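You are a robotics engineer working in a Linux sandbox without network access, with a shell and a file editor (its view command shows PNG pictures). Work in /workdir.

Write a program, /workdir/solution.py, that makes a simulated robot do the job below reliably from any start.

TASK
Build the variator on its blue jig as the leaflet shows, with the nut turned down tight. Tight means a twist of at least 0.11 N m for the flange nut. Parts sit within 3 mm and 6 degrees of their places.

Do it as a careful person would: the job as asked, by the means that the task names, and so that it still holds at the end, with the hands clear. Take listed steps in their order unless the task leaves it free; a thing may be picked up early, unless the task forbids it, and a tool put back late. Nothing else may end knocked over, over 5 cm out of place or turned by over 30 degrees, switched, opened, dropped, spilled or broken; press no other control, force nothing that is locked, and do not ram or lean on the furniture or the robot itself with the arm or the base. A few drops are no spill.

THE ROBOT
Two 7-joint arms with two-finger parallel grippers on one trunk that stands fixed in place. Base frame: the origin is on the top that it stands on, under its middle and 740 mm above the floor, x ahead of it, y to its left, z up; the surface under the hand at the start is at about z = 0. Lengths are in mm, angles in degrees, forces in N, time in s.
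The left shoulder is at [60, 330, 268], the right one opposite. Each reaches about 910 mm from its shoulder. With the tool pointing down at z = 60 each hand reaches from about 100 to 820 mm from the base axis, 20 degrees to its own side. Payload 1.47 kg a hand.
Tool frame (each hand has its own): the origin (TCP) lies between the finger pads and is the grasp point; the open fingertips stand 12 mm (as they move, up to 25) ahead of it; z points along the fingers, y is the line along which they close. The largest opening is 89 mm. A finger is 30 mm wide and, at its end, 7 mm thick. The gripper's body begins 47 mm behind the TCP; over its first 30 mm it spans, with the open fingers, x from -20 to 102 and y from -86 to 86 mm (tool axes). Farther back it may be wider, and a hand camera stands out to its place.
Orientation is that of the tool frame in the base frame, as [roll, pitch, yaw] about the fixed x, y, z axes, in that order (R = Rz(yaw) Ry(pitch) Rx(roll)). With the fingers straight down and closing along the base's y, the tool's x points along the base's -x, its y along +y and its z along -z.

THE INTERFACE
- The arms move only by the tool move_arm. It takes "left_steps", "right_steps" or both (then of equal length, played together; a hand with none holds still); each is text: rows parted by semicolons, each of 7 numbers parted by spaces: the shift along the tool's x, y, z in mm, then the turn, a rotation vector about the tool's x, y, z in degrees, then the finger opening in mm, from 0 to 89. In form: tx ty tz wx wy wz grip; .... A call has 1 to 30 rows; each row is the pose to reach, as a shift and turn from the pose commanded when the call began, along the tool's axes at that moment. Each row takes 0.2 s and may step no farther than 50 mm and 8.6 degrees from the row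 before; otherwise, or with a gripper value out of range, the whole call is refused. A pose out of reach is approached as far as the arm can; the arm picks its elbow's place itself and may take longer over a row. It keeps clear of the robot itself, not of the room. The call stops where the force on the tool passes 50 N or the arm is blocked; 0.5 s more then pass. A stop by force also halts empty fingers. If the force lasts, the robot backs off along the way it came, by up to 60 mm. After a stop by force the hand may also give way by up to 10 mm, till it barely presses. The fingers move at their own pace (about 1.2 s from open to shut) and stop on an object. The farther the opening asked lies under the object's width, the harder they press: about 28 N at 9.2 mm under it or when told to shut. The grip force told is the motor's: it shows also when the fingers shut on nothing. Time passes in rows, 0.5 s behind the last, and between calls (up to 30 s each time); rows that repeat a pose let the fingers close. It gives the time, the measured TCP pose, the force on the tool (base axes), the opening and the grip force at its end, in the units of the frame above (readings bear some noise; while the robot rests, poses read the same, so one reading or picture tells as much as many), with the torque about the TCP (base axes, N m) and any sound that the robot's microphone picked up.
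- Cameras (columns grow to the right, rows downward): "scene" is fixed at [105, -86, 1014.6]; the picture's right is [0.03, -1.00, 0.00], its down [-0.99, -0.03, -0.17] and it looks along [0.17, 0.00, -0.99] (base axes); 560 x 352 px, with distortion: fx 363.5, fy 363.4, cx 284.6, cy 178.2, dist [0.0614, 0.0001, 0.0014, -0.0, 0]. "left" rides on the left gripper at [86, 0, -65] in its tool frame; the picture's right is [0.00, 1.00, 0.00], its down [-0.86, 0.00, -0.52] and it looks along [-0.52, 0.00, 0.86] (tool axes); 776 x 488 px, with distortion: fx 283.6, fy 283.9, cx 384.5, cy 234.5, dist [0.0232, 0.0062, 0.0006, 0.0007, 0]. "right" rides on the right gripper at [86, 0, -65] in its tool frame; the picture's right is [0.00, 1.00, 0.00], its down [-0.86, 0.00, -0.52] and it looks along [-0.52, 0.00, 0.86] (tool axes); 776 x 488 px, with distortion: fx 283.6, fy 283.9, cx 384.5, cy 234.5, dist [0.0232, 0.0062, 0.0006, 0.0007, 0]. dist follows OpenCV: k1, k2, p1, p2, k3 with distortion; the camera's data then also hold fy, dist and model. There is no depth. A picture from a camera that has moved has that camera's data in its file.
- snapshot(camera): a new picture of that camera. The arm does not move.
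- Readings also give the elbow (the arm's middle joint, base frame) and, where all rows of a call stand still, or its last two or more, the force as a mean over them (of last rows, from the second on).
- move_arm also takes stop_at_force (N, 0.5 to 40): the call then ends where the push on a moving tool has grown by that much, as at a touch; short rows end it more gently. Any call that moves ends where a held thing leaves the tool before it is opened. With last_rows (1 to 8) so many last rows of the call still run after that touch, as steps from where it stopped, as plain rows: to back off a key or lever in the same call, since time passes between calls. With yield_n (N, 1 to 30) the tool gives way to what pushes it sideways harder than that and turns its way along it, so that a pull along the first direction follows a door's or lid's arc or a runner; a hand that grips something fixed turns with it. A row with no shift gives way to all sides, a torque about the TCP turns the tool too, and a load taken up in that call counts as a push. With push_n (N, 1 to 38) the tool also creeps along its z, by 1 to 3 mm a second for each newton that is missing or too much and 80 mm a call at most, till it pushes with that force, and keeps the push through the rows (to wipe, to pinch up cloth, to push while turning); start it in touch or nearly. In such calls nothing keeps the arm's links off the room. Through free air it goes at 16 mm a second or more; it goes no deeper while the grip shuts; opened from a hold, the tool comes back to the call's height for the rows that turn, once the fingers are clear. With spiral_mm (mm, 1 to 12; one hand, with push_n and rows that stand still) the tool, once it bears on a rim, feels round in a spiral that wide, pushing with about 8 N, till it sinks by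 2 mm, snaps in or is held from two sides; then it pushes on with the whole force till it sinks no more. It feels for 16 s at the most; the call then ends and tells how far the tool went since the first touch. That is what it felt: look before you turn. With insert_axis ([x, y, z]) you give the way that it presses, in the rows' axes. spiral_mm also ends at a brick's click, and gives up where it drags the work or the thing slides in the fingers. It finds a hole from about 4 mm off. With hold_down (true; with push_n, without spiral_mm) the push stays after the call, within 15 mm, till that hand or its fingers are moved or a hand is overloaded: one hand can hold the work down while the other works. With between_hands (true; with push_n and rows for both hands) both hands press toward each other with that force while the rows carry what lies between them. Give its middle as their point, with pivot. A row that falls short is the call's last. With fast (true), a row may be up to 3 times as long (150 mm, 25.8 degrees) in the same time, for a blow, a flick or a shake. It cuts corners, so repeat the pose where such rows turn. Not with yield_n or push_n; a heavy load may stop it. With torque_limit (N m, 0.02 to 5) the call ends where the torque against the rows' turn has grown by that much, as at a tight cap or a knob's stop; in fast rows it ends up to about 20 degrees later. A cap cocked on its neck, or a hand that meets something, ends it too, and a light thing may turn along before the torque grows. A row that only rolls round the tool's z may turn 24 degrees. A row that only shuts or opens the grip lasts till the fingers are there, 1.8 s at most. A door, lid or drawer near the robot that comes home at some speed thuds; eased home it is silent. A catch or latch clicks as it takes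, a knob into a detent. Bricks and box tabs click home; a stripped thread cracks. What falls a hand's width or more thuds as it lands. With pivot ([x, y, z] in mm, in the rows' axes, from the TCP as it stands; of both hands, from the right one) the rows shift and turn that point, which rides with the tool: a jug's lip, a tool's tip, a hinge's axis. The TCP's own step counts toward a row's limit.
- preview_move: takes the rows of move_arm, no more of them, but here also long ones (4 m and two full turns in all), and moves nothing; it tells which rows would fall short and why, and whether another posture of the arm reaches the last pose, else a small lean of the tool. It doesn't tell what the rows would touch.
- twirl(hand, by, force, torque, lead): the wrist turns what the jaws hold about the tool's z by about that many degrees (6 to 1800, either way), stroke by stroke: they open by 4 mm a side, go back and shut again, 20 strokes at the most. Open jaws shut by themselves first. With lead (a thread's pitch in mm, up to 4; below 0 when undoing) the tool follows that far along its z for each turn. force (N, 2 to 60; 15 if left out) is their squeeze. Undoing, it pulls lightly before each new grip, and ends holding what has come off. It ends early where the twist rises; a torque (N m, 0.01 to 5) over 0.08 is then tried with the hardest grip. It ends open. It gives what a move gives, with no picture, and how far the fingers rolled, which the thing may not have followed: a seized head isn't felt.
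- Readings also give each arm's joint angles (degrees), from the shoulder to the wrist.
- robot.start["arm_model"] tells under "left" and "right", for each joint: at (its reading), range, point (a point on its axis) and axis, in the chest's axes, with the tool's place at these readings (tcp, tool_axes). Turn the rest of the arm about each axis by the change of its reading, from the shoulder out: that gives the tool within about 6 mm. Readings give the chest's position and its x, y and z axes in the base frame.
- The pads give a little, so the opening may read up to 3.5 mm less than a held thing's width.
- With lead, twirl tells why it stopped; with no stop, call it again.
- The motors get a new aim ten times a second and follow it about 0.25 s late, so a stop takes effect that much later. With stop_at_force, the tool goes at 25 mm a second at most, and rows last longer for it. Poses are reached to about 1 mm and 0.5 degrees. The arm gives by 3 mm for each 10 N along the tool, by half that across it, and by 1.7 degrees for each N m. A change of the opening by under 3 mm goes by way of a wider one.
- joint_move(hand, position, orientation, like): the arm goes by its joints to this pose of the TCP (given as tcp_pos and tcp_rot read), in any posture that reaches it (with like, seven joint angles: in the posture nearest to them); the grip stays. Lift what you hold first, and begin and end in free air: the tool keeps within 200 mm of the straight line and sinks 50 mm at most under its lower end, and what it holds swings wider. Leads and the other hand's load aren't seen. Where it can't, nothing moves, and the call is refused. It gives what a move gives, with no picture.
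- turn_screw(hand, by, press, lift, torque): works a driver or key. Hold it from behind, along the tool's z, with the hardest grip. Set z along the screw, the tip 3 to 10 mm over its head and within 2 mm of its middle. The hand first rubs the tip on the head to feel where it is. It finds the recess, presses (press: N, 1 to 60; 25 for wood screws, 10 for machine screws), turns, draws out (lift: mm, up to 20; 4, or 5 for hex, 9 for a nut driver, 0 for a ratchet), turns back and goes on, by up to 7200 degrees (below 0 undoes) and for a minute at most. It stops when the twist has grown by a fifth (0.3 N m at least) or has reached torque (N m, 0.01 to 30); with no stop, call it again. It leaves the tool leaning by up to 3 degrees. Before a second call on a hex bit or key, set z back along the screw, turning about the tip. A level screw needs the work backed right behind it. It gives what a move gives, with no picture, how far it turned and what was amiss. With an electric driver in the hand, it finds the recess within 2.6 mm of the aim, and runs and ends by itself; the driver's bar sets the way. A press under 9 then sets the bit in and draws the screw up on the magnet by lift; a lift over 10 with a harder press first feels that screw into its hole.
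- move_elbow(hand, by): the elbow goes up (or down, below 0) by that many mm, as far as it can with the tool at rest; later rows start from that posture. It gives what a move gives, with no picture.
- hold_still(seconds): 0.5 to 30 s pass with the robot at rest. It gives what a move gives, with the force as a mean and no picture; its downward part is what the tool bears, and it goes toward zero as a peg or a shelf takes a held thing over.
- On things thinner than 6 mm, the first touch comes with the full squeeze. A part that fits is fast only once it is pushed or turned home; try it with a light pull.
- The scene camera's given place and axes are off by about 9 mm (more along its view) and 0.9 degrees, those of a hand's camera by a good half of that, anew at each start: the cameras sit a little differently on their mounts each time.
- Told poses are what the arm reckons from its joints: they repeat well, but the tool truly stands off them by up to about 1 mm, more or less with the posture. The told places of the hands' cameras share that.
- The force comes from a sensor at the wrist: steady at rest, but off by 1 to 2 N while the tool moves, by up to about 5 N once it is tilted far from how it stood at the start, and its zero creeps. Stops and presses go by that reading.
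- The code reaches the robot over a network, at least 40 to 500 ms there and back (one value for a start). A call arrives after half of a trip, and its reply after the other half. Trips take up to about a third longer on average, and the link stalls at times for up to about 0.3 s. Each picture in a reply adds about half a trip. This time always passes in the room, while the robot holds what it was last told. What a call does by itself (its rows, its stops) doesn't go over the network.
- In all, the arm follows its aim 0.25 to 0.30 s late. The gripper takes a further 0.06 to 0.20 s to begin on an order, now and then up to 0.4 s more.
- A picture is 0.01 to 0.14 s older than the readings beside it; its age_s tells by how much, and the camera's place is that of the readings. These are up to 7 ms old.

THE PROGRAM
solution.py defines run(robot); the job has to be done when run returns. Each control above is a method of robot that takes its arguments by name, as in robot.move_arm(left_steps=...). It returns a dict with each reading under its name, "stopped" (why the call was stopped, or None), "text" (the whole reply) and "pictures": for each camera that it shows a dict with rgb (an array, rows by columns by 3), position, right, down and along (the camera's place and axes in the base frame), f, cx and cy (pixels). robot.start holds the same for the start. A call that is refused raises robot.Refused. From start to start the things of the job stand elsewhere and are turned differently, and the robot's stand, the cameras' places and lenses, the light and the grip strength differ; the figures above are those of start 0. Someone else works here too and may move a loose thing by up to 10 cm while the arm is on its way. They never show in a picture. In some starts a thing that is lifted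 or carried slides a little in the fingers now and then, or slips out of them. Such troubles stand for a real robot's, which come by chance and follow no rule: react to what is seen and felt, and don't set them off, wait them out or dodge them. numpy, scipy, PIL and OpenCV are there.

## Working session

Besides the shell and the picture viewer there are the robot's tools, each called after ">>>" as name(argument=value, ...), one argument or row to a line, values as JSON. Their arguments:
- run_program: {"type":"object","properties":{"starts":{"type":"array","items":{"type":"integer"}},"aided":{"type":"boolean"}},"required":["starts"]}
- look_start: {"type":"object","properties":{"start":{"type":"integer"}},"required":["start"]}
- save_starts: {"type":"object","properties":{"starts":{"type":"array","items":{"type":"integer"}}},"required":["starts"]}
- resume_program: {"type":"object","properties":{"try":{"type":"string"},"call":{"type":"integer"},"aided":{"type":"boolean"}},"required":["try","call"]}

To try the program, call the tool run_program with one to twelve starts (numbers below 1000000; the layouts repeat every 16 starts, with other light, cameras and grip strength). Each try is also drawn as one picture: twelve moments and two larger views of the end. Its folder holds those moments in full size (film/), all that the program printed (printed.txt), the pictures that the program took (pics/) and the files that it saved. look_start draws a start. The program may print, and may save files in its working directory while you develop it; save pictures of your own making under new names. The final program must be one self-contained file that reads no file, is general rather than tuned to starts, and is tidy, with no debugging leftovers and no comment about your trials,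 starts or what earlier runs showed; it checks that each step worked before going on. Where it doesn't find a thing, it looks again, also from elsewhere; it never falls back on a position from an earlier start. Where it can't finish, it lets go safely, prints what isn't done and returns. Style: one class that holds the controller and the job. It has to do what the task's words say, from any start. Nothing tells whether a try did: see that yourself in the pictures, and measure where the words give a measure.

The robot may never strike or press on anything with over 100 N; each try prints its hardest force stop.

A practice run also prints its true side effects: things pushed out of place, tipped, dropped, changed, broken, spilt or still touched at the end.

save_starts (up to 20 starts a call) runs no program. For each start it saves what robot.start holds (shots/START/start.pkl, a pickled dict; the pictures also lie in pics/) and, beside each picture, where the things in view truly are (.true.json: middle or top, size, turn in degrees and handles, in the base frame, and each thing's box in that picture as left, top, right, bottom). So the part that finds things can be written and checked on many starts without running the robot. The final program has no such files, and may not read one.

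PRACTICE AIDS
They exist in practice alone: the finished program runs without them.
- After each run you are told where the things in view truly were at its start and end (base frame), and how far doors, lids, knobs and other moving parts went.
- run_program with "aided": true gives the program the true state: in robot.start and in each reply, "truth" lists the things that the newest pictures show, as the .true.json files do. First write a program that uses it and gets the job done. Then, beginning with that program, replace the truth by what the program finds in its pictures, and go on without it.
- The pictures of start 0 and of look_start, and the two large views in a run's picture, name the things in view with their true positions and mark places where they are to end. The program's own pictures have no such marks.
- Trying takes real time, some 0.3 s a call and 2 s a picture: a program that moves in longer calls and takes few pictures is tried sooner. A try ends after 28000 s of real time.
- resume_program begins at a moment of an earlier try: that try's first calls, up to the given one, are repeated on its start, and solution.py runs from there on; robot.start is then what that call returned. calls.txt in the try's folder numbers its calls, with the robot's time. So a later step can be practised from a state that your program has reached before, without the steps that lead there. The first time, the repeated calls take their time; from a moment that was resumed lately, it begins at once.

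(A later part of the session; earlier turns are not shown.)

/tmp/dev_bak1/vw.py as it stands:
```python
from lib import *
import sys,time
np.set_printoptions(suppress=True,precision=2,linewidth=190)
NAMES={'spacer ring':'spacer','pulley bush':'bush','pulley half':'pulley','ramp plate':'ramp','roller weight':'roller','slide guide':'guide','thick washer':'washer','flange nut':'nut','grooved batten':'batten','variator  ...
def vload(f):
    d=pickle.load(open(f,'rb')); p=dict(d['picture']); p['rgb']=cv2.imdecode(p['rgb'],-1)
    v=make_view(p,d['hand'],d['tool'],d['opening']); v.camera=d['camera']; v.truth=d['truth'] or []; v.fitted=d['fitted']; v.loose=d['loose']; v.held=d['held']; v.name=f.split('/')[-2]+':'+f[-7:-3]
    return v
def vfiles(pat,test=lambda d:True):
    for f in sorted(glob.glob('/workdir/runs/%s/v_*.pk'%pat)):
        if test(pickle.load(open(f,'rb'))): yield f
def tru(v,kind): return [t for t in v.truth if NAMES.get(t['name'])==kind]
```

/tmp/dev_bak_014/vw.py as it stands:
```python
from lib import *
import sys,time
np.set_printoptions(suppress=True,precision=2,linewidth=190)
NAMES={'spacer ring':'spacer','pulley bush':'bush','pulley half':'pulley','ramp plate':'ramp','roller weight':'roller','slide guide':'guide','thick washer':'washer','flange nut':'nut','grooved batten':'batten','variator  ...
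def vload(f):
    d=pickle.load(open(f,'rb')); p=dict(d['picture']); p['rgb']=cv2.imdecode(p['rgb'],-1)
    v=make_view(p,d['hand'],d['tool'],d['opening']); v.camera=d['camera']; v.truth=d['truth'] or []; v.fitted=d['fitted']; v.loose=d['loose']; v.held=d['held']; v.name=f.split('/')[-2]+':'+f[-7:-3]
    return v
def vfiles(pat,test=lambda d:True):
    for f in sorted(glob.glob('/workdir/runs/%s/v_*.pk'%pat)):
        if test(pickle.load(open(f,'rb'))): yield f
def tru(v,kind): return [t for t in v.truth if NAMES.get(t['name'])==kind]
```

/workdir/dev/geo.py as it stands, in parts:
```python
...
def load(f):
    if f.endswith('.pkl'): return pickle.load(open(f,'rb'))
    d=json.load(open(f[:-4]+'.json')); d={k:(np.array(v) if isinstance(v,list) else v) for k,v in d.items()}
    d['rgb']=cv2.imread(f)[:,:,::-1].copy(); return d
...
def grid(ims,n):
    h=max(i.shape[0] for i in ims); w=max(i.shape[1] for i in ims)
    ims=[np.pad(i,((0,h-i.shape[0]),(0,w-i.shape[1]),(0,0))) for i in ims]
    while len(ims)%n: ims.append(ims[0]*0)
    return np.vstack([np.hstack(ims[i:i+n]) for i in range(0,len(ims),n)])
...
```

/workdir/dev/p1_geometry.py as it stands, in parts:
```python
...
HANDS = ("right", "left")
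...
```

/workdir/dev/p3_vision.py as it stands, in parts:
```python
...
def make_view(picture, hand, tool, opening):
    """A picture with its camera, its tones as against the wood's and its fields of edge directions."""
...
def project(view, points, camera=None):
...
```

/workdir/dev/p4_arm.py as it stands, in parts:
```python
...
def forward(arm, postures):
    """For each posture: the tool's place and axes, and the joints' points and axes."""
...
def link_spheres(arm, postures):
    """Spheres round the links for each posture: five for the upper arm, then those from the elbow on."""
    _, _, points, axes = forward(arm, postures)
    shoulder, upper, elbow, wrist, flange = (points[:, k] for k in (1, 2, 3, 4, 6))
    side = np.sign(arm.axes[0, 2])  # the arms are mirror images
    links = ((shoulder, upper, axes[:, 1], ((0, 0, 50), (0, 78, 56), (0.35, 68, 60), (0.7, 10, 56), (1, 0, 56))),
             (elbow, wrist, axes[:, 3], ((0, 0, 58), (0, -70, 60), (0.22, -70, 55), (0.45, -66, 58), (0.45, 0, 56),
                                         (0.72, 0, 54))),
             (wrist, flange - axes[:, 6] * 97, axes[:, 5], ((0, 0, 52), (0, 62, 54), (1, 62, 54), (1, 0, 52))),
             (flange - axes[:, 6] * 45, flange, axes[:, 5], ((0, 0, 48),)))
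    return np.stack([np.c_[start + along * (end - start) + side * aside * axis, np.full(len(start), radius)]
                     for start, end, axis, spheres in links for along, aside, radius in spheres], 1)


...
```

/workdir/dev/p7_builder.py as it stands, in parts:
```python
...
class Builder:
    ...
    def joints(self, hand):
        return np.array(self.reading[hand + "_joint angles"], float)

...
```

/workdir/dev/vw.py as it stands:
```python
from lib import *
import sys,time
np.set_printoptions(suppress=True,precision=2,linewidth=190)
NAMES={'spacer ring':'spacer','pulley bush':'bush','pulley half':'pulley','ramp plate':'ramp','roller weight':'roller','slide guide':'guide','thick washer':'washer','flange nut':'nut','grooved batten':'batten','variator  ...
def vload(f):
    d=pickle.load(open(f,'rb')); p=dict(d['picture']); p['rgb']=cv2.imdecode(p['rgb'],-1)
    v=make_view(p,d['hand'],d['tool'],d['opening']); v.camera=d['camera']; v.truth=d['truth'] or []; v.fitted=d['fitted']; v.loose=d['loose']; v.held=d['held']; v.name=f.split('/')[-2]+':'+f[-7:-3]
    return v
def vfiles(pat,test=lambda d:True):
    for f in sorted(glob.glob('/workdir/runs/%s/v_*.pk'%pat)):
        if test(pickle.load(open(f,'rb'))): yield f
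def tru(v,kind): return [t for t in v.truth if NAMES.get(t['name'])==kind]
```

```bash
cd /workdir/dev; cat t21.py; cat dry.py; cat dry.sh; cat mk.sh; cat dev_tail.py
```

```text
from vw import *
import re
st=pickle.load(open('/workdir/runs/014_start13/state_40.pk','rb')); arm=st['arms']['right']
Q={int(l.split()[0]):np.array(re.findall(r'\[([^\]]*)\]',l)[1].split(),float) for l in open('/workdir/runs/015_start13/log.txt') if ' jm right' in l}
ims=[]
def draw(im,v,S,k=1):
    for s in S:
        d=s[:3]-v.camera[0]; L=length(d)
        if L<s[3]*1.6 or d@v.camera[1][:,2]<30: continue
        a=unit(np.cross(d,UP)); b=unit(np.cross(d,a)); t=np.linspace(0,6.283,50)[:,None]; r=s[3]*L/np.sqrt(L*L-s[3]**2)
        cv2.polylines(im,[np.int32(project(v,s[:3]+r*(a*np.cos(t)+b*np.sin(t)))*k)],True,(0,0,255),1,cv2.LINE_AA)
for f in []:
    d=pickle.load(open(f,'rb')); im=cv2.imdecode(d['picture']['rgb'],-1)[:,:,::-1].copy(); v=vload(f)
    draw(im,v,link_spheres(arm,Q[int(f[-7:-3])-1][None])[0]); ims.append(im)
for s in (1,13,7,5):
    d=pickle.load(open(f'/workdir/shots/{s}/start.pkl','rb')); p=d['pictures']['scene']; v=make_view(p,None,None,0); b=Builder(Record(start=d))
    im=cv2.resize(np.ascontiguousarray(p['rgb'][:,:,::-1]),(776,488))
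    for h in HANDS: draw(im,v,link_spheres(b.arms[h],b.joints(h)[None])[0],776/560)
    ims.append(im)
cv2.imwrite('a.png',grid(ims,2))
#.axes.round(2),arm.points.round(),arm.at,arm.limits)
# kinematic dry run of the whole job
from vw import *
class Dry(Builder):
    def note(s,*a,**k):
        if a[0] in ('no way','OUT OF REACH') or (a[0]=='PLAN' and (a[2]=='table_goals' or a[4]>35)): s.out.append(' '.join(str(np.round(x).astype(int)) if not isinstance(x,str) else x for x in a))
    def checkpoint(s): pass
    def setq(s,hand,q):
        tcp,ax,_,_=forward(s.arms[hand],q[None]); s.reading=dict(s.reading); s.reading[hand+'_joint angles']=q
        s.reading[hand+'_tcp_pos']=tcp[0]; s.reading[hand+'_tcp_rot']=Rotation.from_matrix(ax[0]).as_euler('xyz',degrees=True); s.calls+=1
    def swing(s,hand,posture,pose=None):
        s.setq(hand,posture); s.parked.discard(hand); s.aim[hand]=s.tool(hand); return True
    def move(s,hand,pose=None,opening=None,**k):
        if opening is not None: s.opening[hand]=opening; s.reading[hand+'_grip_width']=max(opening,0)
        if pose:
            q,ok=solve(s.arms[hand],pose,s.joints(hand)[None]); s.setq(hand,q[0]); s.aim[hand]=pose
            g=s.arm_gap(hand,q,max(20,s.opening[hand]),-100,s.joints(HANDS[hand=='right']))[0]
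            if not ok[0] or g<-3: s.out.append('move %s %s ok %d gap %.0f'%(hand,pose[0].round(),ok[0],g))
        return True
    def look(s,hand): return Record(hand=hand)
    def sight(s,*a): return True
    def is_holding(s): return True
    def tighten(s,hand): return True
    def line_up(s,goal): return [goal.tool]
    def seek(s,*a): raise RuntimeError('seek')
    def is_seated(s,hand,kind,goal):
        s.move(hand, hovering(s.aim[hand], 50 * (kind != "roller")), opening=70)
        s.fitted.append(Record(kind=kind,pose=compose(goal.base.pose,goal.place))); return True
    def survey(s):
        r,jig,L=s.census; r.jamb=jig.pose[0][0]-130
        if not s.park('left'): s.park('right')
        for hand in HANDS:
            n=len(s.look_about(hand)); reach=bearing(jig.pose[0]-s.arms[hand].points[0])
            m=sum(s.travel(hand,(at_height(jig.pose[0],135),downward(reach+a))) for a in (60,180,300))
            if n+m<7: s.out.append('%s views %d+%d'%(hand,n,m))
        s.room,s.fitted,s.loose=r,[jig],L
for n in map(int,sys.argv[1:]):
    b=Dry(Record(start=pickle.load(open(f'/workdir/shots/{n}/start.pkl','rb')),Refused=KeyError)); b.out=[]; b.calls=0; b.census=pickle.load(open('census%d.pk'%n,'rb')); t=time.time()
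    print(n,end=' '); b.build(); print('   calls',b.calls,'%.0fs'%(time.time()-t),*b.out,sep='\n      ' if b.out else ' ',flush=True)
export OMP_NUM_THREADS=1; python dry.py 0 2 4 6 8 10 12 14 > o0.txt 2>&1 & python dry.py 1 3 5 7 9 11 13 15 > o1.txt 2>&1; wait; cat o0.txt o1.txt | sed 's/The variator is built and its nut is tight./ok/' | tr -s ' ' | tr '\n' ';' | sed -E 's/;([0-9]+ (ok|Stop))/\n\1/g'
#!/bin/bash
# usage: mk.sh [run call] ; env STOP=n EXP=file
cd /workdir/dev; cat p[1-9]_*.py dev_tail.py > ../solution.py
[ -n "$1" ] && echo "RESUME = ('$1', $2)" >> ../solution.py
[ -n "$STOP" ] && echo "STOP_AFTER = $STOP" >> ../solution.py
[ -n "$EXP" ] && cat $EXP >> ../solution.py
python -m py_compile ../solution.py && rm -rf ../__pycache__


# ================= development layer
import pickle, os, traceback, time
np.set_printoptions(suppress=True, precision=2, linewidth=220)
RESUME = None
STOP_AFTER = 99
class Counter:
    def __init__(s, robot, n=0): s.r, s.n, s.start, s.Refused = robot, n, robot.start, robot.Refused
    def __getattr__(s, name):
        f = getattr(s.r, name)
        def g(**k):
            r = f(**k); s.last = r; s.n += 1
            return r
        return g
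def _fmt(a):
    if isinstance(a, (float, np.floating)): return '%.2f' % a
    if isinstance(a, np.ndarray): return '[' + ' '.join(('%.2f' if len(a) < 7 else '%.0f') % x for x in a.ravel()) + ']'
    return str(a).replace('\n', ' | ')
def _crop(view, items, others, n=360):
    kind, pose = items[0]; c = middle(kind, pose); half = max(24, SHAPES[kind].radius * 1.35)
    u0, v0 = project(view, c); s = n / 2 / (half * view.focal[0] / max(30, (c - view.camera[0]) @ view.camera[1][:, 2]))
    rgb = (view.tones * np.float32(0.001)) ** 2
    im = cv2.warpAffine(rgb, np.array([[s, 0, n / 2 - s * u0], [0, s, n / 2 - s * v0]]), (n, n), flags=cv2.INTER_CUBIC)
    im = (np.clip(im / np.percentile(rgb, 99.7), 0, 1) ** 0.7 * 255).astype(np.uint8).copy()
    for kind, pose in items:
        for u, v in project(view, place_points(pose, visible_edges(view, kind, pose, others)[0])).reshape(-1, 2):
            cv2.circle(im, (int((s * (u - u0) + n / 2) * 16), int((s * (v - v0) + n / 2) * 16)), 14, (255, 0, 0), -1, cv2.LINE_AA, 4)
    return im
def note(self, *a, show=None):
    line = '%d %.0fs ' % (self.robot.n, self.reading['t']) + ' '.join(_fmt(x) for x in a)
    with open('log.txt', 'a') as f: f.write(line + '\n')
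    if a[0].isupper() and a[0] != 'PLAN': print(line[:160])
    if show:
        im = _crop(*show); cv2.putText(im, '%d %s' % (show[0].n, a[0]), (4, 16), 0, 0.55, (0, 255, 0), 1, cv2.LINE_AA)
        os.makedirs('crops', exist_ok=True); self.shown = getattr(self, 'shown', 0) + 1
        cv2.imwrite('c_%04d_%03d_%s.jpg' % (self.robot.n, self.shown, a[0].replace(' ', '_')), im[:, :, ::-1])
def checkpoint(self):
    state = {k: v for k, v in self.__dict__.items() if k not in ('robot', 'reading')}
    if 'bare' in self.room.__dict__: self.room.bare = self.room.bare.astype(np.float16)
    pickle.dump(state, open('state_%d.pk' % self.robot.n, 'wb'))
    self.note('checkpoint', len(self.fitted) - 1)
    if len(self.fitted) - 1 >= STOP_AFTER: raise SystemExit
_look = Builder.look
def look(self, hand):
    view = _look(self, hand); view.n = self.robot.n; r = self.robot.last
    pickle.dump(dict(picture={k: (cv2.imencode('.png', v)[1] if k == 'rgb' else v) for k, v in r['pictures'][hand].items()}, hand=hand, tool=view.tool, opening=view.opening, camera=view.camera,
                     truth=r.get('truth'), fitted=self.fitted, loose=self.loose, held=self.held), open('v_%04d.pk' % view.n, 'wb'))
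    return view
Builder.note, Builder.checkpoint, Builder.look = note, checkpoint, look
def run(robot):
    b = Builder(Counter(robot)) if not RESUME else Builder.__new__(Builder)
    if RESUME:
        b.__dict__.update(pickle.load(open('/workdir/runs/%s/state_%d.pk' % RESUME, 'rb'))); b.robot = Counter(robot, RESUME[1]); b.reading = robot.start; Builder.survey = lambda self: None
    try: EXPERIMENT(b) if 'EXPERIMENT' in globals() else b.build()
    except SystemExit: pass
    except Exception: print(traceback.format_exc()[-700:])
    import resource
    print('fitted', len(b.fitted) - 1, 't', b.reading['t'], 'calls', b.robot.n, 'MB', resource.getrusage(0).ru_maxrss // 1024)
```

```bash
cd /workdir/dev; cat p5_map.py; cat p6_grips.py
```

```text
# ---------------------------------------------------------------- the table from above
# Maps have a pixel for each mm; rows run along x and columns along y.

MAP_CORNER, MAP_SIZE = np.array([-60, -720]), (760, 1200)
FEET = block((60, 330), 330, 50), block((60, -330), 330, 50), block((0, 0), 110, 50)  # of the arms and the camera post
LEAST_MERIT = {"plain": 0.48, "blue": 0.33, "dark": 0.3}  # the edge score from which a fit counts as a part


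def map_points(z, step=1):
    x, y = (MAP_CORNER[k] + np.arange(0, MAP_SIZE[k], step) + (step - 1) / 2 for k in (0, 1))
    return np.stack(np.broadcast_arrays(x[:, None], y, z), -1, dtype=np.float32)


def map_value(image, points):
    cells = np.clip(np.round(points[..., :2] - MAP_CORNER).astype(int), 0, np.array(MAP_SIZE) - 1)
    return image[cells[..., 0], cells[..., 1]]


def vantage(view, points):
    """How well a view shows these points: high from near and from straight above, 0 if hidden."""
    ray = view.camera[0] - points
    seen = in_sight(view, points)
    for foot in FEET:
        share = np.clip(((foot.centre - points) * ray)[..., :2].sum(-1) / (apart(ray, UP) ** 2 + 1), 0, 1)
        seen &= block_gap(points + ray * share[..., None], foot) > 0
    return seen * unit(ray)[..., 2] ** 6 * (300 / length(ray)) ** 2


def overhead(views, z):
    """The views merged into a map of colours at one height, and the weight behind each pixel."""
    points, total, weights = map_points(z, 5), 0, 1e-6
    for view in views:
        pixels = cv2.resize(project(view, points).astype(np.float32), MAP_SIZE[::-1])
        weight = vantage(view, points).astype(np.float32)
        weight *= cv2.blur(cv2.erode(np.float32(weight > 0), np.ones((3, 3))), (3, 3))
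        weight = cv2.resize(weight, MAP_SIZE[::-1])
        total, weights = total + shades_at(view, pixels) * weight[..., None], weights + weight
    return (total + 1e-6) / weights[..., None], weights


def colour_marks(shades):
    """Lightness, blueness and yellowness as against the wood."""
    red, green, blue = np.moveaxis(np.log(shades + 1e-3), -1, 0)
    return (red + green + blue) / 3, blue - red, green - 0.6 * red - 0.4 * blue


def surroundings(image, size):
    """The median of a map over a window of this size."""
    coarse = cv2.resize(image, None, fx=0.125, fy=0.125, interpolation=cv2.INTER_AREA)
    return cv2.resize(ndimage.median_filter(coarse, size // 8), image.shape[::-1])


def patches(mask, half, tolerance):
    """The poses of a mask's oblong patches of about these half sizes, the nearest first."""
    mask = cv2.morphologyEx(np.uint8(mask), cv2.MORPH_CLOSE, np.ones((5, 5), np.uint8))
    mask = cv2.morphologyEx(mask, cv2.MORPH_OPEN, cv2.getStructuringElement(cv2.MORPH_ELLIPSE, (35, 35)))
    poses = []
    for outline in cv2.findContours(mask.T.copy(), cv2.RETR_EXTERNAL, cv2.CHAIN_APPROX_SIMPLE)[0]:
        centre, sides, angle = cv2.minAreaRect(outline)
        if (abs(np.sort(sides) / 2 - half) < tolerance).all():
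            poses.append((at_height(centre + MAP_CORNER, 0), spin(wrap(angle + 90 * (sides[0] > sides[1]), 180))))
    return sorted(poses, key=lambda pose: length(pose[0]))


def blue_plates(views):
    return patches(colour_marks(cv2.GaussianBlur(overhead(views, 8)[0], (0, 0), 2))[1] > 0.35, (45, 60), 16)


def read_room(views, room, jig):
    """The wall at the table's right edge, the leaflet's foot, the batten and how far bare wood reaches."""
    shades, weights = overhead(views, 0)
    light, blue, yellow = colour_marks(cv2.GaussianBlur(shades, (0, 0), 1.5))
    x, y, _ = np.moveaxis(map_points(0), -1, 0)
    seen = weights > 0.001
    strip = seen & (x > 150) & (x < 450)
    wood = (strip & (blue < 0.15)).sum(0) > np.maximum(0.6 * strip.sum(0), 20)
    wall = y[0, ndimage.binary_opening(wood, np.ones(15)).argmax()]
    paper = seen & (blue > 0.2) & (light > -0.3) & (x > 400) & (y > wall + 20) & (y < 320)
    paper = ndimage.binary_opening(paper, np.ones((5, 150)))
    leaflet = room.leaflet
    if paper.any():
        foot = y[paper & (x < x[paper].min() + 15)]
        leaflet = x[paper].min(), foot.min(), foot.max()
    dark = (yellow - surroundings(yellow, 200) < -0.025) | (light - surroundings(light, 200) < -0.3)
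    battens = []
    for centre, axes in patches(dark & seen & (y > wall + 20), (30, 122), 25):
        poses = [(centre, spin(angle) @ axes) for angle in range(-6, 7)]
        merit, pose = search(best_views(views, centre, 3), "batten", poses, 16)
        if merit > 0.3:
            battens.append(Record(kind="batten", pose=pose))
    table = (y > wall + 8) & ((x < leaflet[0] - 3) | (y < leaflet[1] - 40) | (y > leaflet[2] + 40))
    table &= np.all([apart(map_points(0), foot.centre) > foot.radius + 18 for foot in FEET], 0)
    bare = ndimage.distance_transform_edt(table & seen & ~dark & (blue < 0.25) & (yellow < 0.08))
    return Record(wall=wall, jamb=jig[0] - 130, left=wall + 860, leaflet=leaflet, battens=battens, table=table, bare=bare)


def likeness(views, kind, tumbled=False):
    """A map that is high where a part of this kind may be."""
    shape = SHAPES[kind]
    shades, weights = overhead(views, shape.mark[0] if not tumbled else shape.radius)
    light, blue, _ = colour_marks(shades)
    if shape.tone == "blue":
        blue = cv2.GaussianBlur(blue, (0, 0), 2)
        found = cv2.morphologyEx(blue, cv2.MORPH_TOPHAT, np.ones((35, 35), np.uint8)) * (blue > 0.4)
        found = cv2.GaussianBlur(found, (0, 0), 4) - 0.12
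    elif shape.tone == "dark":
        found = cv2.GaussianBlur(surroundings(light, 80) - light, (0, 0), 4) - 0.25
    else:
        field = edge_field(np.sqrt(shades * WOOD))
        if tumbled:
            found = cv2.GaussianBlur(length(field), (0, 0), 7) - 0.15
        else:
            rows, columns = np.mgrid[-50:51, -50:51]
            rings = sum(np.exp(-(np.hypot(rows, columns) - radius) ** 2) / radius for radius in shape.mark[1:])
            doubled = 2 * np.arctan2(rows, columns)
            found = sum(cv2.filter2D(field[..., k], -1, rings * wave(doubled) / rings.sum())
                        for k, wave in enumerate((np.cos, np.sin))) - 0.15
    return found * (weights > 0.01)


def peaks(image, spacing, count):
    """The places of a map's highest peaks over 0."""
    top = cv2.dilate(image, np.ones((spacing, spacing), np.uint8))
    cells = np.argwhere((image == top) & (image > 0))
    return [at_height(cell + MAP_CORNER, 0) for cell in sorted(cells, key=lambda cell: -image[tuple(cell)])[:count]]


def resting_poses(kind, spot, floors=(0,), tumbled=False):
    """The ways in which a part may rest at a spot."""
    shape = SHAPES[kind]
    stances = [(np.eye(3), shape.height / 2, shape.period)]
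    if kind == "roller" or (tumbled and kind == "bush"):
        stances.append((turn(AHEAD * 90), shape.radius, 180))
    if tumbled and kind == "guide":
        stances += [(turn(AHEAD * 90), 6, 360), (turn(LEFT * 90), 6, 180), (turn(LEFT * -90), 6, 180)]
    if tumbled and kind == "nut":
        stances += [(turn(AHEAD * 180), 6.5, 60), (turn(AHEAD * 102) @ spin(0), 10.5, 360)]
    step = 15 if shape.radius < 20 else 4
    return [centred(kind, at_height(spot, floor + rest), spin(angle) @ axes)
            for floor in floors for axes, rest, period in stances for angle in range(0, max(period, 1), step)]


def best_views(views, point, count=2):
    """The views that show a point best, each from another side."""
    ranked = sorted(((vantage(view, point) * in_sight(view, point, 25), view) for view in views), key=lambda v: -v[0])
    chosen = []
    for worth, view in ranked:
        ray = unit(view.camera[0] - point)
        if worth > 0.1 * ranked[0][0] and all(ray @ unit(other.camera[0] - point) < 0.97 for other in chosen):
            chosen.append(view)
    return chosen[:count]


def floors_at(things, spot):
    """The heights on which a small part may rest at this spot."""
    floors = set()
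    for radius in (2, 6):
        columns = at_height(spot, 0) + ring(radius, 0)[:, None, :3] + np.arange(0.5, 80)[:, None] * UP
        filled = [columns[is_inside(kind, place_points(invert(pose), columns))][:, 2] + 0.5
                  for kind, pose in neighbours(things, spot) if kind != "roller"]
        floors.add(np.concatenate(filled + [[0]]).max())
    return floors


def has_tone(views, kind, pose):
    """False if a dark part is not dark inside its outline, as when its edges match those of the jig or the batten."""
    for view in views if SHAPES[kind].tone == "dark" else ():
        inner = 0.7 * place_points(pose, SHAPES[kind].edges[:, :3]) + 0.3 * middle(kind, pose)
        light, blue, _ = colour_marks(np.median(shades_at(view, project(view, inner)[None])[0], 0))
        if light < (-0.42 if -0.15 < blue < 0.5 else -1.1) and in_sight(view, middle(kind, pose)):
            return True
    return SHAPES[kind].tone != "dark"


def is_plausible(views, kind, pose, merit):
    """Whether a fit with this edge score is a part: its tone is right and not too much of it is said to be hidden."""
    least = LEAST_MERIT[SHAPES[kind].tone]
    return merit > least and score(views, kind, pose)[0] > 0.6 * least and has_tone(views, kind, pose)


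def find_parts(views, room, kind, count, known, near=None, tumbled=False):
    """Up to so many parts of a kind, besides the known things; near is a place and a radius to keep to."""
    shape, points = SHAPES[kind], map_points(0)
    plain = shape.tone == "plain" and not tumbled
    found = likeness(views, kind, tumbled) * room.table
    found *= apart(points, near[0]) < near[1] if near else points[..., 1] < room.left

    def vacant(spot):
        return all(apart(spot, middle(thing.kind, thing.pose)) > 8 for thing in known + parts)

    parts, fits = [], []
    spots = (spot for spot in peaks(found, 9, 300) if vacant(spot) and max(floors_at(known, spot)) < (1 if plain else 17))
    for spot in itertools.islice(spots, count + 7):
        nearest, others, floors = best_views(views, at_height(spot, 10)), neighbours(known, spot), floors_at(known, spot)
        if not nearest:
            continue
        merit, pose = search(nearest, kind, resting_poses(kind, spot, floors, tumbled), 3 if plain else 6, others)
        if is_plausible(nearest, kind, pose, merit):
            fits.append((merit + (0 if plain else 0.5 * map_value(found, spot)), pose))
    for merit, pose in sorted(fits, key=first, reverse=True):
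        if vacant(middle(kind, pose)):
            parts.append(Record(kind=kind, pose=pose, merit=merit))
    return parts[:count]


def neighbours(things, point):
    """The things that may hide something at this point."""
    return [(thing.kind, thing.pose) for thing in things if apart(thing.pose[0], point) < SHAPES[thing.kind].radius + 50]


# ---------------------------------------------------------------- grips and seats

STEPS = ("spacer", "bush", "pulley") + ("roller",) * 6 + ("ramp",) + ("guide",) * 3 + ("washer", "nut")
CARRY_HEIGHT = 95  # what the hand carries passes over the jig's shaft

# On an upright part: the width between the fingers, the height of the grip and that of the fingertips.
GRIPS = {"spacer": (34, 5, 1), "bush": (24, 32, 24), "pulley": (34, 20, 15.8), "roller": (18, 8, 2),
         "ramp": (36.8, 16, 10.5), "guide": (12, 15.5, 11.5), "washer": (28, 4, 0.9), "nut": (18.7, 9, 3.5)}

# A roller is held by its end faces at one corner of the fingers, which lean so that they pass between hub and rim.
ROLLER_HOLD = centred("roller", np.array([-10.3, 0, tip_depth(14) + 3]), turn(AHEAD * 90))
ROLLER_LEAN = -25
RELEASE = {"roller": 5.3, "nut": 8}  # how high over its seat a part is when the hand has brought it there


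def tilt_of(kind, axes):
    """By how much a part is tilted from how it stands in the variator."""
    tilt = np.degrees(np.arccos(np.clip(axes[2, 2], -1, 1)))
    return tilt if kind in ("pulley", "ramp", "nut") else abs(wrap(tilt - 90 * (kind == "roller"), 180))


def at_rest(kind, pose):
    """The pose into which a part that is let go nearly the right way up settles on the table."""
    if kind == "roller":
        return centred(kind, at_height(middle(kind, pose), 9), spin(bearing(pose[1][:, 2]) + 90) @ turn(AHEAD * 90))
    return at_height(middle(kind, pose), 0), spin(bearing(pose[1][:, 0]))


def fingertips(tool, width):
    return place_points(tool, np.array([[x, 0, tip_depth(width)] for x in (-15, 15)]))


def underside(kind, pose):
    return min(place_points(pose, SHAPES[kind].edges[:, :3])[:, 2].min(), pose[0][2])


def grips(kind, pose):
    """The ways to take a part. With a direct one it can go straight to its seat; a skew one turns it as it shuts."""
    centre, axis, floor = middle(kind, pose), pose[1][:, 2], underside(kind, pose)
    if kind == "roller" and tilt_of(kind, pose[1]) < 20:
        for side, lean in itertools.product((90, -90), (-55, -40, -25, -10, 0, 15)):
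            axes = downward(bearing(axis) + side, lean)
            tool = centre - axes @ middle(kind, ROLLER_HOLD), axes
            yield Record(kind=kind, tool=tool, hold=ROLLER_HOLD, width=14, direct=True, cost=abs(lean - ROLLER_LEAN) / 4)
    width, band, low = GRIPS[kind]
    if abs(axis[2]) > 0.9:
        point, faces = at_height(centre, floor + band), {"guide": 90, "nut": 60}.get(kind, 15)
        angles = [(angle, wrap(angle, faces)) for angle in range(0, 360, 15) if abs(wrap(angle, faces)) < 31]
        start = bearing(pose[1][:, 0])
    else:
        point, low, start, angles = centre, 1.5, bearing(axis), [(0, 0), (180, 0)]
    leans = (0, -15, -30, -45) + (() if kind in ("pulley", "ramp") else (10, 20, 30, -60, -70))
    for (angle, skew), lean, x in itertools.product(angles, leans, (0, -9, 9, -12.5, 12.5)):
        slope = np.radians(lean)
        lowest = floor + (min(low, band - 13) if lean and kind in ("bush", "guide") else low)
        depth = (point[2] - lowest - 15 * abs(np.sin(slope)) + x * np.sin(slope)) / np.cos(slope)
        if depth > (-1 if lean < -65 else 1.5):
            axes = downward(start + angle, lean)
            tool = point - axes @ [x, 0, tip_depth(width) - min(depth, 8)], axes
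            hold = compose(invert(tool), centred(kind, centre, spin(skew) @ pose[1]))
            direct = lean == x == skew == 0 and tilt_of(kind, pose[1]) < 20 and kind != "roller"
            direct &= kind != "guide" or hold[1][0, 0] > 0.9
            yield Record(kind=kind, tool=tool, hold=hold, width=width, direct=direct,
                         cost=abs(lean) / 4 + abs(x) / 3 + abs(skew) / 2 + 2 * max(0, 4 - depth))


def opening_for(grip):
    """The opening with which the fingers come down round a part."""
    return grip.width + (6 if grip.kind == "pulley" else 9)


def seats(kind):
    """The part that a kind is lined up with, and its seats in that part's frame."""
    if kind == "roller":
        return "pulley", [centred(kind, spin(angle) @ [27, 0, 15], downward(angle + 180, ROLLER_LEAN) @ ROLLER_HOLD[1])
                          for angle in range(30, 360, 60)]
    if kind == "guide":
        return "pulley", [(spin(angle) @ [37.4, 0, 18], spin(angle)) for angle in range(0, 360, 120)]
    base, z, angles = {"spacer": ("jig", 16, range(0, 360, 15)), "bush": ("jig", 22, range(0, 360, 15)),
                       "pulley": ("jig", 22, (60, 180, 300)), "ramp": ("pulley", 22, (0, 120, 240)),
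                       "washer": ("ramp", 21, range(0, 360, 15)), "nut": ("ramp", 25.5, range(0, 360, 15))}[kind]
    return base, [(UP * z, spin(angle)) for angle in angles]


def aloof(tool):
    """The tool drawn back along its fingers' plane if it is close to an arm's column."""
    outward = min((at_height(tool[0] - foot.centre, 0) for foot in FEET[:2]), key=length)
    back = unit(at_height(tool[1][:, 0], 0))
    return tool[0] + back * np.sign(back @ outward) * max(0, 118 - length(outward)), tool[1]


def hovering(tool, ahead=0.0, grip=None):
    """The tool lifted to the carrying height, and moved ahead so that the camera looks down on what it left."""
    low = fingertips(tool, 17)[:, 2].min()
    if grip:
        low = min(low, underside(grip.kind, compose(tool, grip.hold)))
    return aloof((tool[0] + UP * (CARRY_HEIGHT - low) - unit(at_height(tool[1][:, 0], 0)) * ahead, tool[1]))


def is_alike(a, b):
    return length(a[0] - b[0]) < 15 and length(turn_vector(a[1].T @ b[1])) < 20
```

```bash
cd /workdir/dev; cat > t22.py <<'E'
from vw import *
d=pickle.load(open(f'/workdir/shots/1/start.pkl','rb')); b=Builder(Record(start=d))
for h in HANDS:
    arm=b.arms[h]; tcp,ax,p,a=forward(arm,np.zeros((1,7))); print(h); print(np.c_[p[0],a[0]].round(2)); print(tcp.round(1),ax.round(2)); print(arm.limits, arm.at)
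E
python t22.py; python t21.py
```

```text
right
[[  60.1  -330.2   267.9     0.      0.      1.  ]
 [  60.1  -330.2   267.9     0.      1.      0.  ]
 [  60.12 -330.24  560.96    0.     -0.      1.  ]
 [ 112.61 -330.24  560.91    0.      1.      0.  ]
 [  35.06 -330.27  903.49    0.     -0.      1.  ]
 [  35.06 -330.27  903.49    0.      1.      0.  ]
 [ -40.84 -330.24 1000.51    0.     -0.      1.  ]]
[[ -40.8 -330.2 1150.3]] [[[-1. -0.  0.]
  [ 0. -1. -0.]
  [ 0. -0.  1.]]]
[[-175. -116. -175.   -3. -175.  -95. -175.]
 [ 175.  118.  175.  181.  175.  178.  175.]] [-65.69 -29.65  44.41 126.78  20.93  76.26 149.61]
left
[[  60.1   329.8   267.9     0.      0.     -1.  ]
 [  60.1   329.8   267.9    -0.      1.      0.  ]
 [  60.1   329.77  560.91   -0.      0.     -1.  ]
 [ 112.64  329.81  560.88   -0.      1.      0.  ]
 [  35.17  329.8   903.43   -0.     -0.     -1.  ]
 [  35.17  329.8   903.43   -0.      1.      0.  ]
 [ -40.72  329.78 1000.39   -0.      0.     -1.  ]]
[[ -40.7  329.8 1150.2]] [[[-1. -0.  0.]
  [ 0. -1. -0.]
  [ 0. -0.  1.]]]
[[-175. -116. -175.   -3. -175.  -95. -175.]
 [ 175.  118.  175.  181.  175.  178.  175.]] [  41.74  -18.17    4.69  110.42    1.49   87.65 -133.87]
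```

View /workdir/dev/a.png

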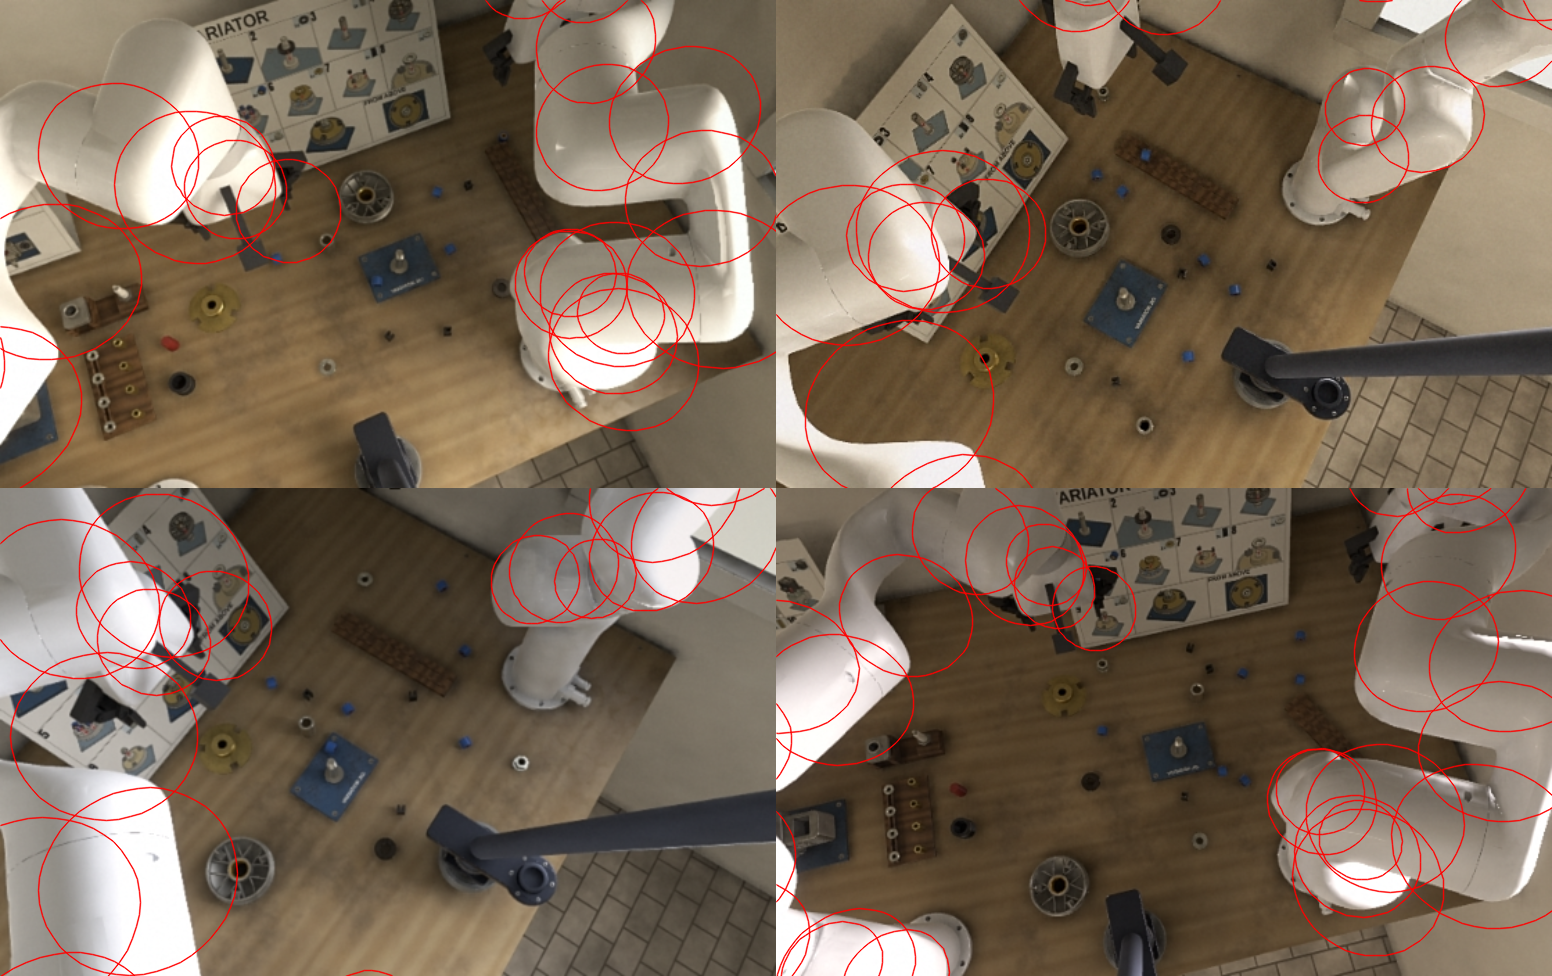

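```bash
cd /workdir/dev; cat > t23.py <<'E'
from vw import *
ims=[]
for s in (1,13,9,3,8,10):
    d=pickle.load(open(f'/workdir/shots/{s}/start.pkl','rb')); p=d['pictures']['scene']; v=make_view(p,None,None,0); b=Builder(Record(start=d))
    im=cv2.resize(np.ascontiguousarray(p['rgb'][:,:,::-1]),(776,488)); k=776/560
    for h in HANDS:
        _,_,P,A=forward(b.arms[h],b.joints(h)[None]); P,A=P[0],A[0]
        pts=np.int32(project(v,P)*k); cv2.polylines(im,[pts[1:]],False,(0,200,0),1,cv2.LINE_AA)
        for j in (1,3,5):
            for t in (-100,-50,0,50,100):
                cv2.circle(im,tuple(int(x) for x in project(v,P[j]+A[j]*t)*k),4,(0,0,255) if t>0 else (255,0,0) if t<0 else (0,0,0),-1)
    ims.append(im)
cv2.imwrite('a.png',grid(ims,2))
E
python t23.py
```

```text
(no output)
```

View /workdir/dev/a.png

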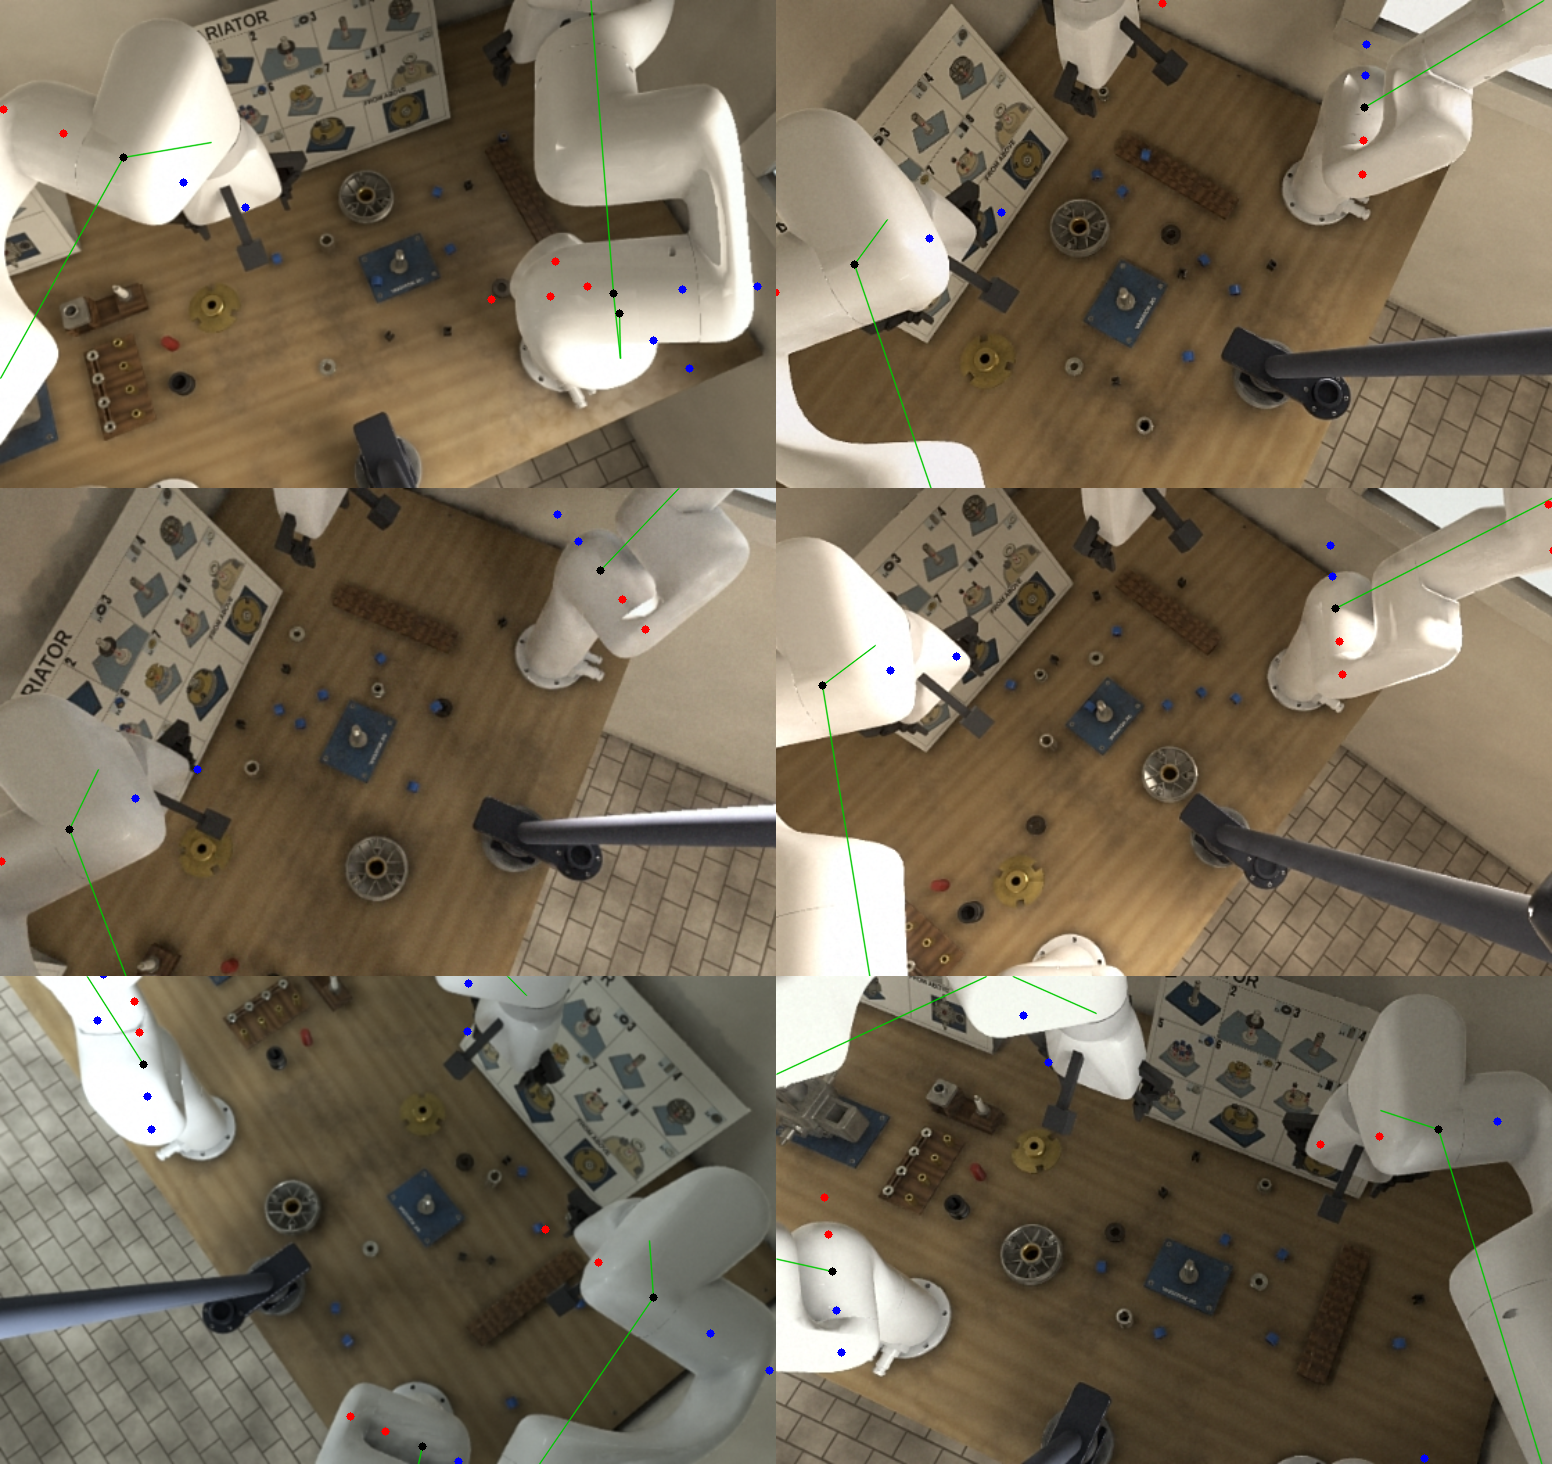

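```bash
cd /workdir/dev; python - <<'E'
s=open('p4_arm.py').read()
a=s.index("    links = ((shoulder, upper"); b=s.index("    return np.stack([np.c_[start + along")
s=s[:a]+'''    links = ((shoulder, upper, axes[:, 1], ((0, 0, 50), (0, 78, 56), (0.35, 68, 60), (0.7, 10, 56), (1, 0, 56))),
             (elbow, wrist, axes[:, 3], ((0, 0, 56), (0, -66, 58), (0.2, -70, 52), (0.42, -60, 54), (0.45, 0, 54))),
             (wrist, wrist - 150 * axes[:, 4], axes[:, 5], ((0, 5, 48), (0, -68, 48), (0.4, -66, 44), (0.8, -15, 50))),
             (flange, flange - 135 * axes[:, 6], axes[:, 5], ((0.3, 0, 48), (0.65, 0, 50), (1, 0, 48))))
'''+s[b:]
open('p4_arm.py','w').write(s)
E
sed -i 's/for s in (1,13,7,5)/for s in (1,10,8,5)/' t21.py; python t21.py
```

```text
(no output)
```

View /workdir/dev/a.png

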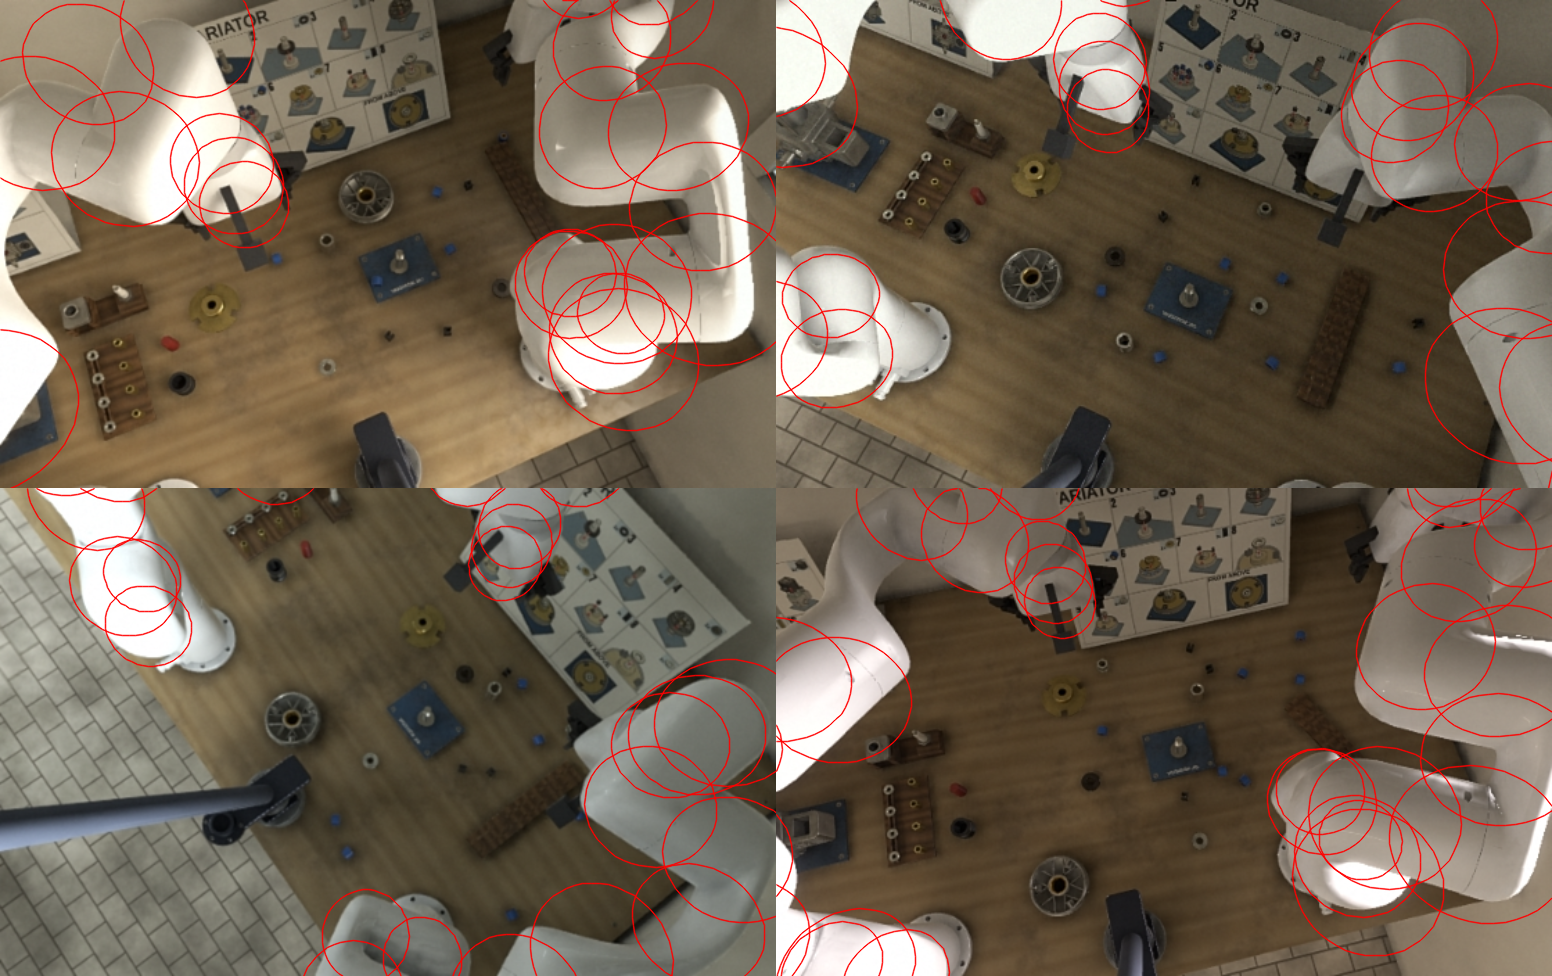

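```bash
cd /workdir/dev; python - <<'E'
s=open('p4_arm.py').read()
s=s.replace("    side = np.sign(arm.axes[0, 2])  # the arms are mirror images\n","    axes = axes * np.sign(arm.axes[0, 2])  # the arms are mirror images\n").replace("+ side * aside * axis","+ aside * axis")
open('p4_arm.py','w').write(s)
E
python t21.py; time bash dry.sh | cut -c1-900
```

```text
0 ok; calls; 238; 13s; no way left [ 128 -166 120] 0
2 ok; calls; 259; 12s; PLAN roller table_goals left 7 [343 1 47] 147 -10; no way right [105 164 120] 0; no way right [134 156 120] 0
4 ok; calls; 253; 11s; PLAN roller table_goals left 22 [260 -23 42] 9 15
6 ok; calls; 283; 16s; PLAN roller table_goals left 10 [ 232 -150 47] 41 -25; no way left [ 75 -2 120] 0; PLAN pulley table_goals left 40 [ 87 187 45] -144 -30; no way right [ 48 -2 120] 0; PLAN nut table_goals right 23 [ 148 -253 33] -151 30
8 ok; calls; 242; 11s; PLAN roller seat_goals right 50 [ 43 -150 39] 91 -25; PLAN roller seat_goals left 54 [ 55 -103 37] 58 0
10 ok; calls 235 12s
12 ok; calls; 263; 15s; PLAN roller table_goals left 28 [319 -19 35] 53 0; PLAN guide table_goals right 19 [ 189 -336 32] -154 30
14 ok; calls; 269; 16s; PLAN roller table_goals right 24 [324 -27 35] -135 0; PLAN pulley table_goals left 29 [123 170 44] -115 -15; PLAN roller seat_goals right 47 [ 203 -300 37] -50 -40
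1 Stopped: seek. Not done: nut.; calls; 291; 21s; PLAN roller table_goals left 8 [288 -94 47] 63 -25; PLAN spacer table_goals right 23 [ 192 -294 29] -165 20; PLAN roller table_goals right 36 [ 469 -431 27] 150 0; PLAN guide table_goals right 11 [ 163 -171 33] -112 10; OUT OF REACH nut
3 ok; calls; 249; 12s; PLAN roller table_goals left 10 [334 -39 47] -179 -10
5 ok; calls; 253; 13s; PLAN roller seat_goals left 50 [ 239 -213 39] -7 -10; no way left [ 298 -220 123] 0; PLAN guide table_goals right 10 [ 214 -136 37] -17 0
7 ok; calls; 279; 20s; PLAN roller table_goals left 8 [279 -33 47] 101 -10; PLAN roller seat_goals left 37 [ 205 -303 34] 166 15; no way left [ 168 -294 124] 0; no way left [ 176 -296 124] 0; PLAN nut table_goals right 44 [ 18 -172 29] 26 -60
9 ok; calls; 270; 14s; PLAN roller table_goals left 12 [ 205 -148 45] 59 -25; PLAN guide table_goals right 28 [ 170 -352 32] 168 30
11 ok; calls; 233; 11s; PLAN roller seat_goals left 43 [ 140 -204 34] 54 -55
13 ok; calls; 272; 22s; PLAN bush table_goals left 10 [127 156 49] 105 10; PLAN guide table_goals right 37 [ 71 -159 32] -96 30; no way right [ 432 -341 120] 0; no way right [ 458 -327 120] 0
15 ok; calls; 288; 23s; PLAN spacer table_goals left 21 [ 91 -114 26] 60 0; PLAN roller table_goals left 61 [ 307 -210 27] -90 0; PLAN washer table_goals right 33 [ 93 -198 30] -150 30;
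real	2m16.527s
user	4m1.895s
sys	0m0.431s
```

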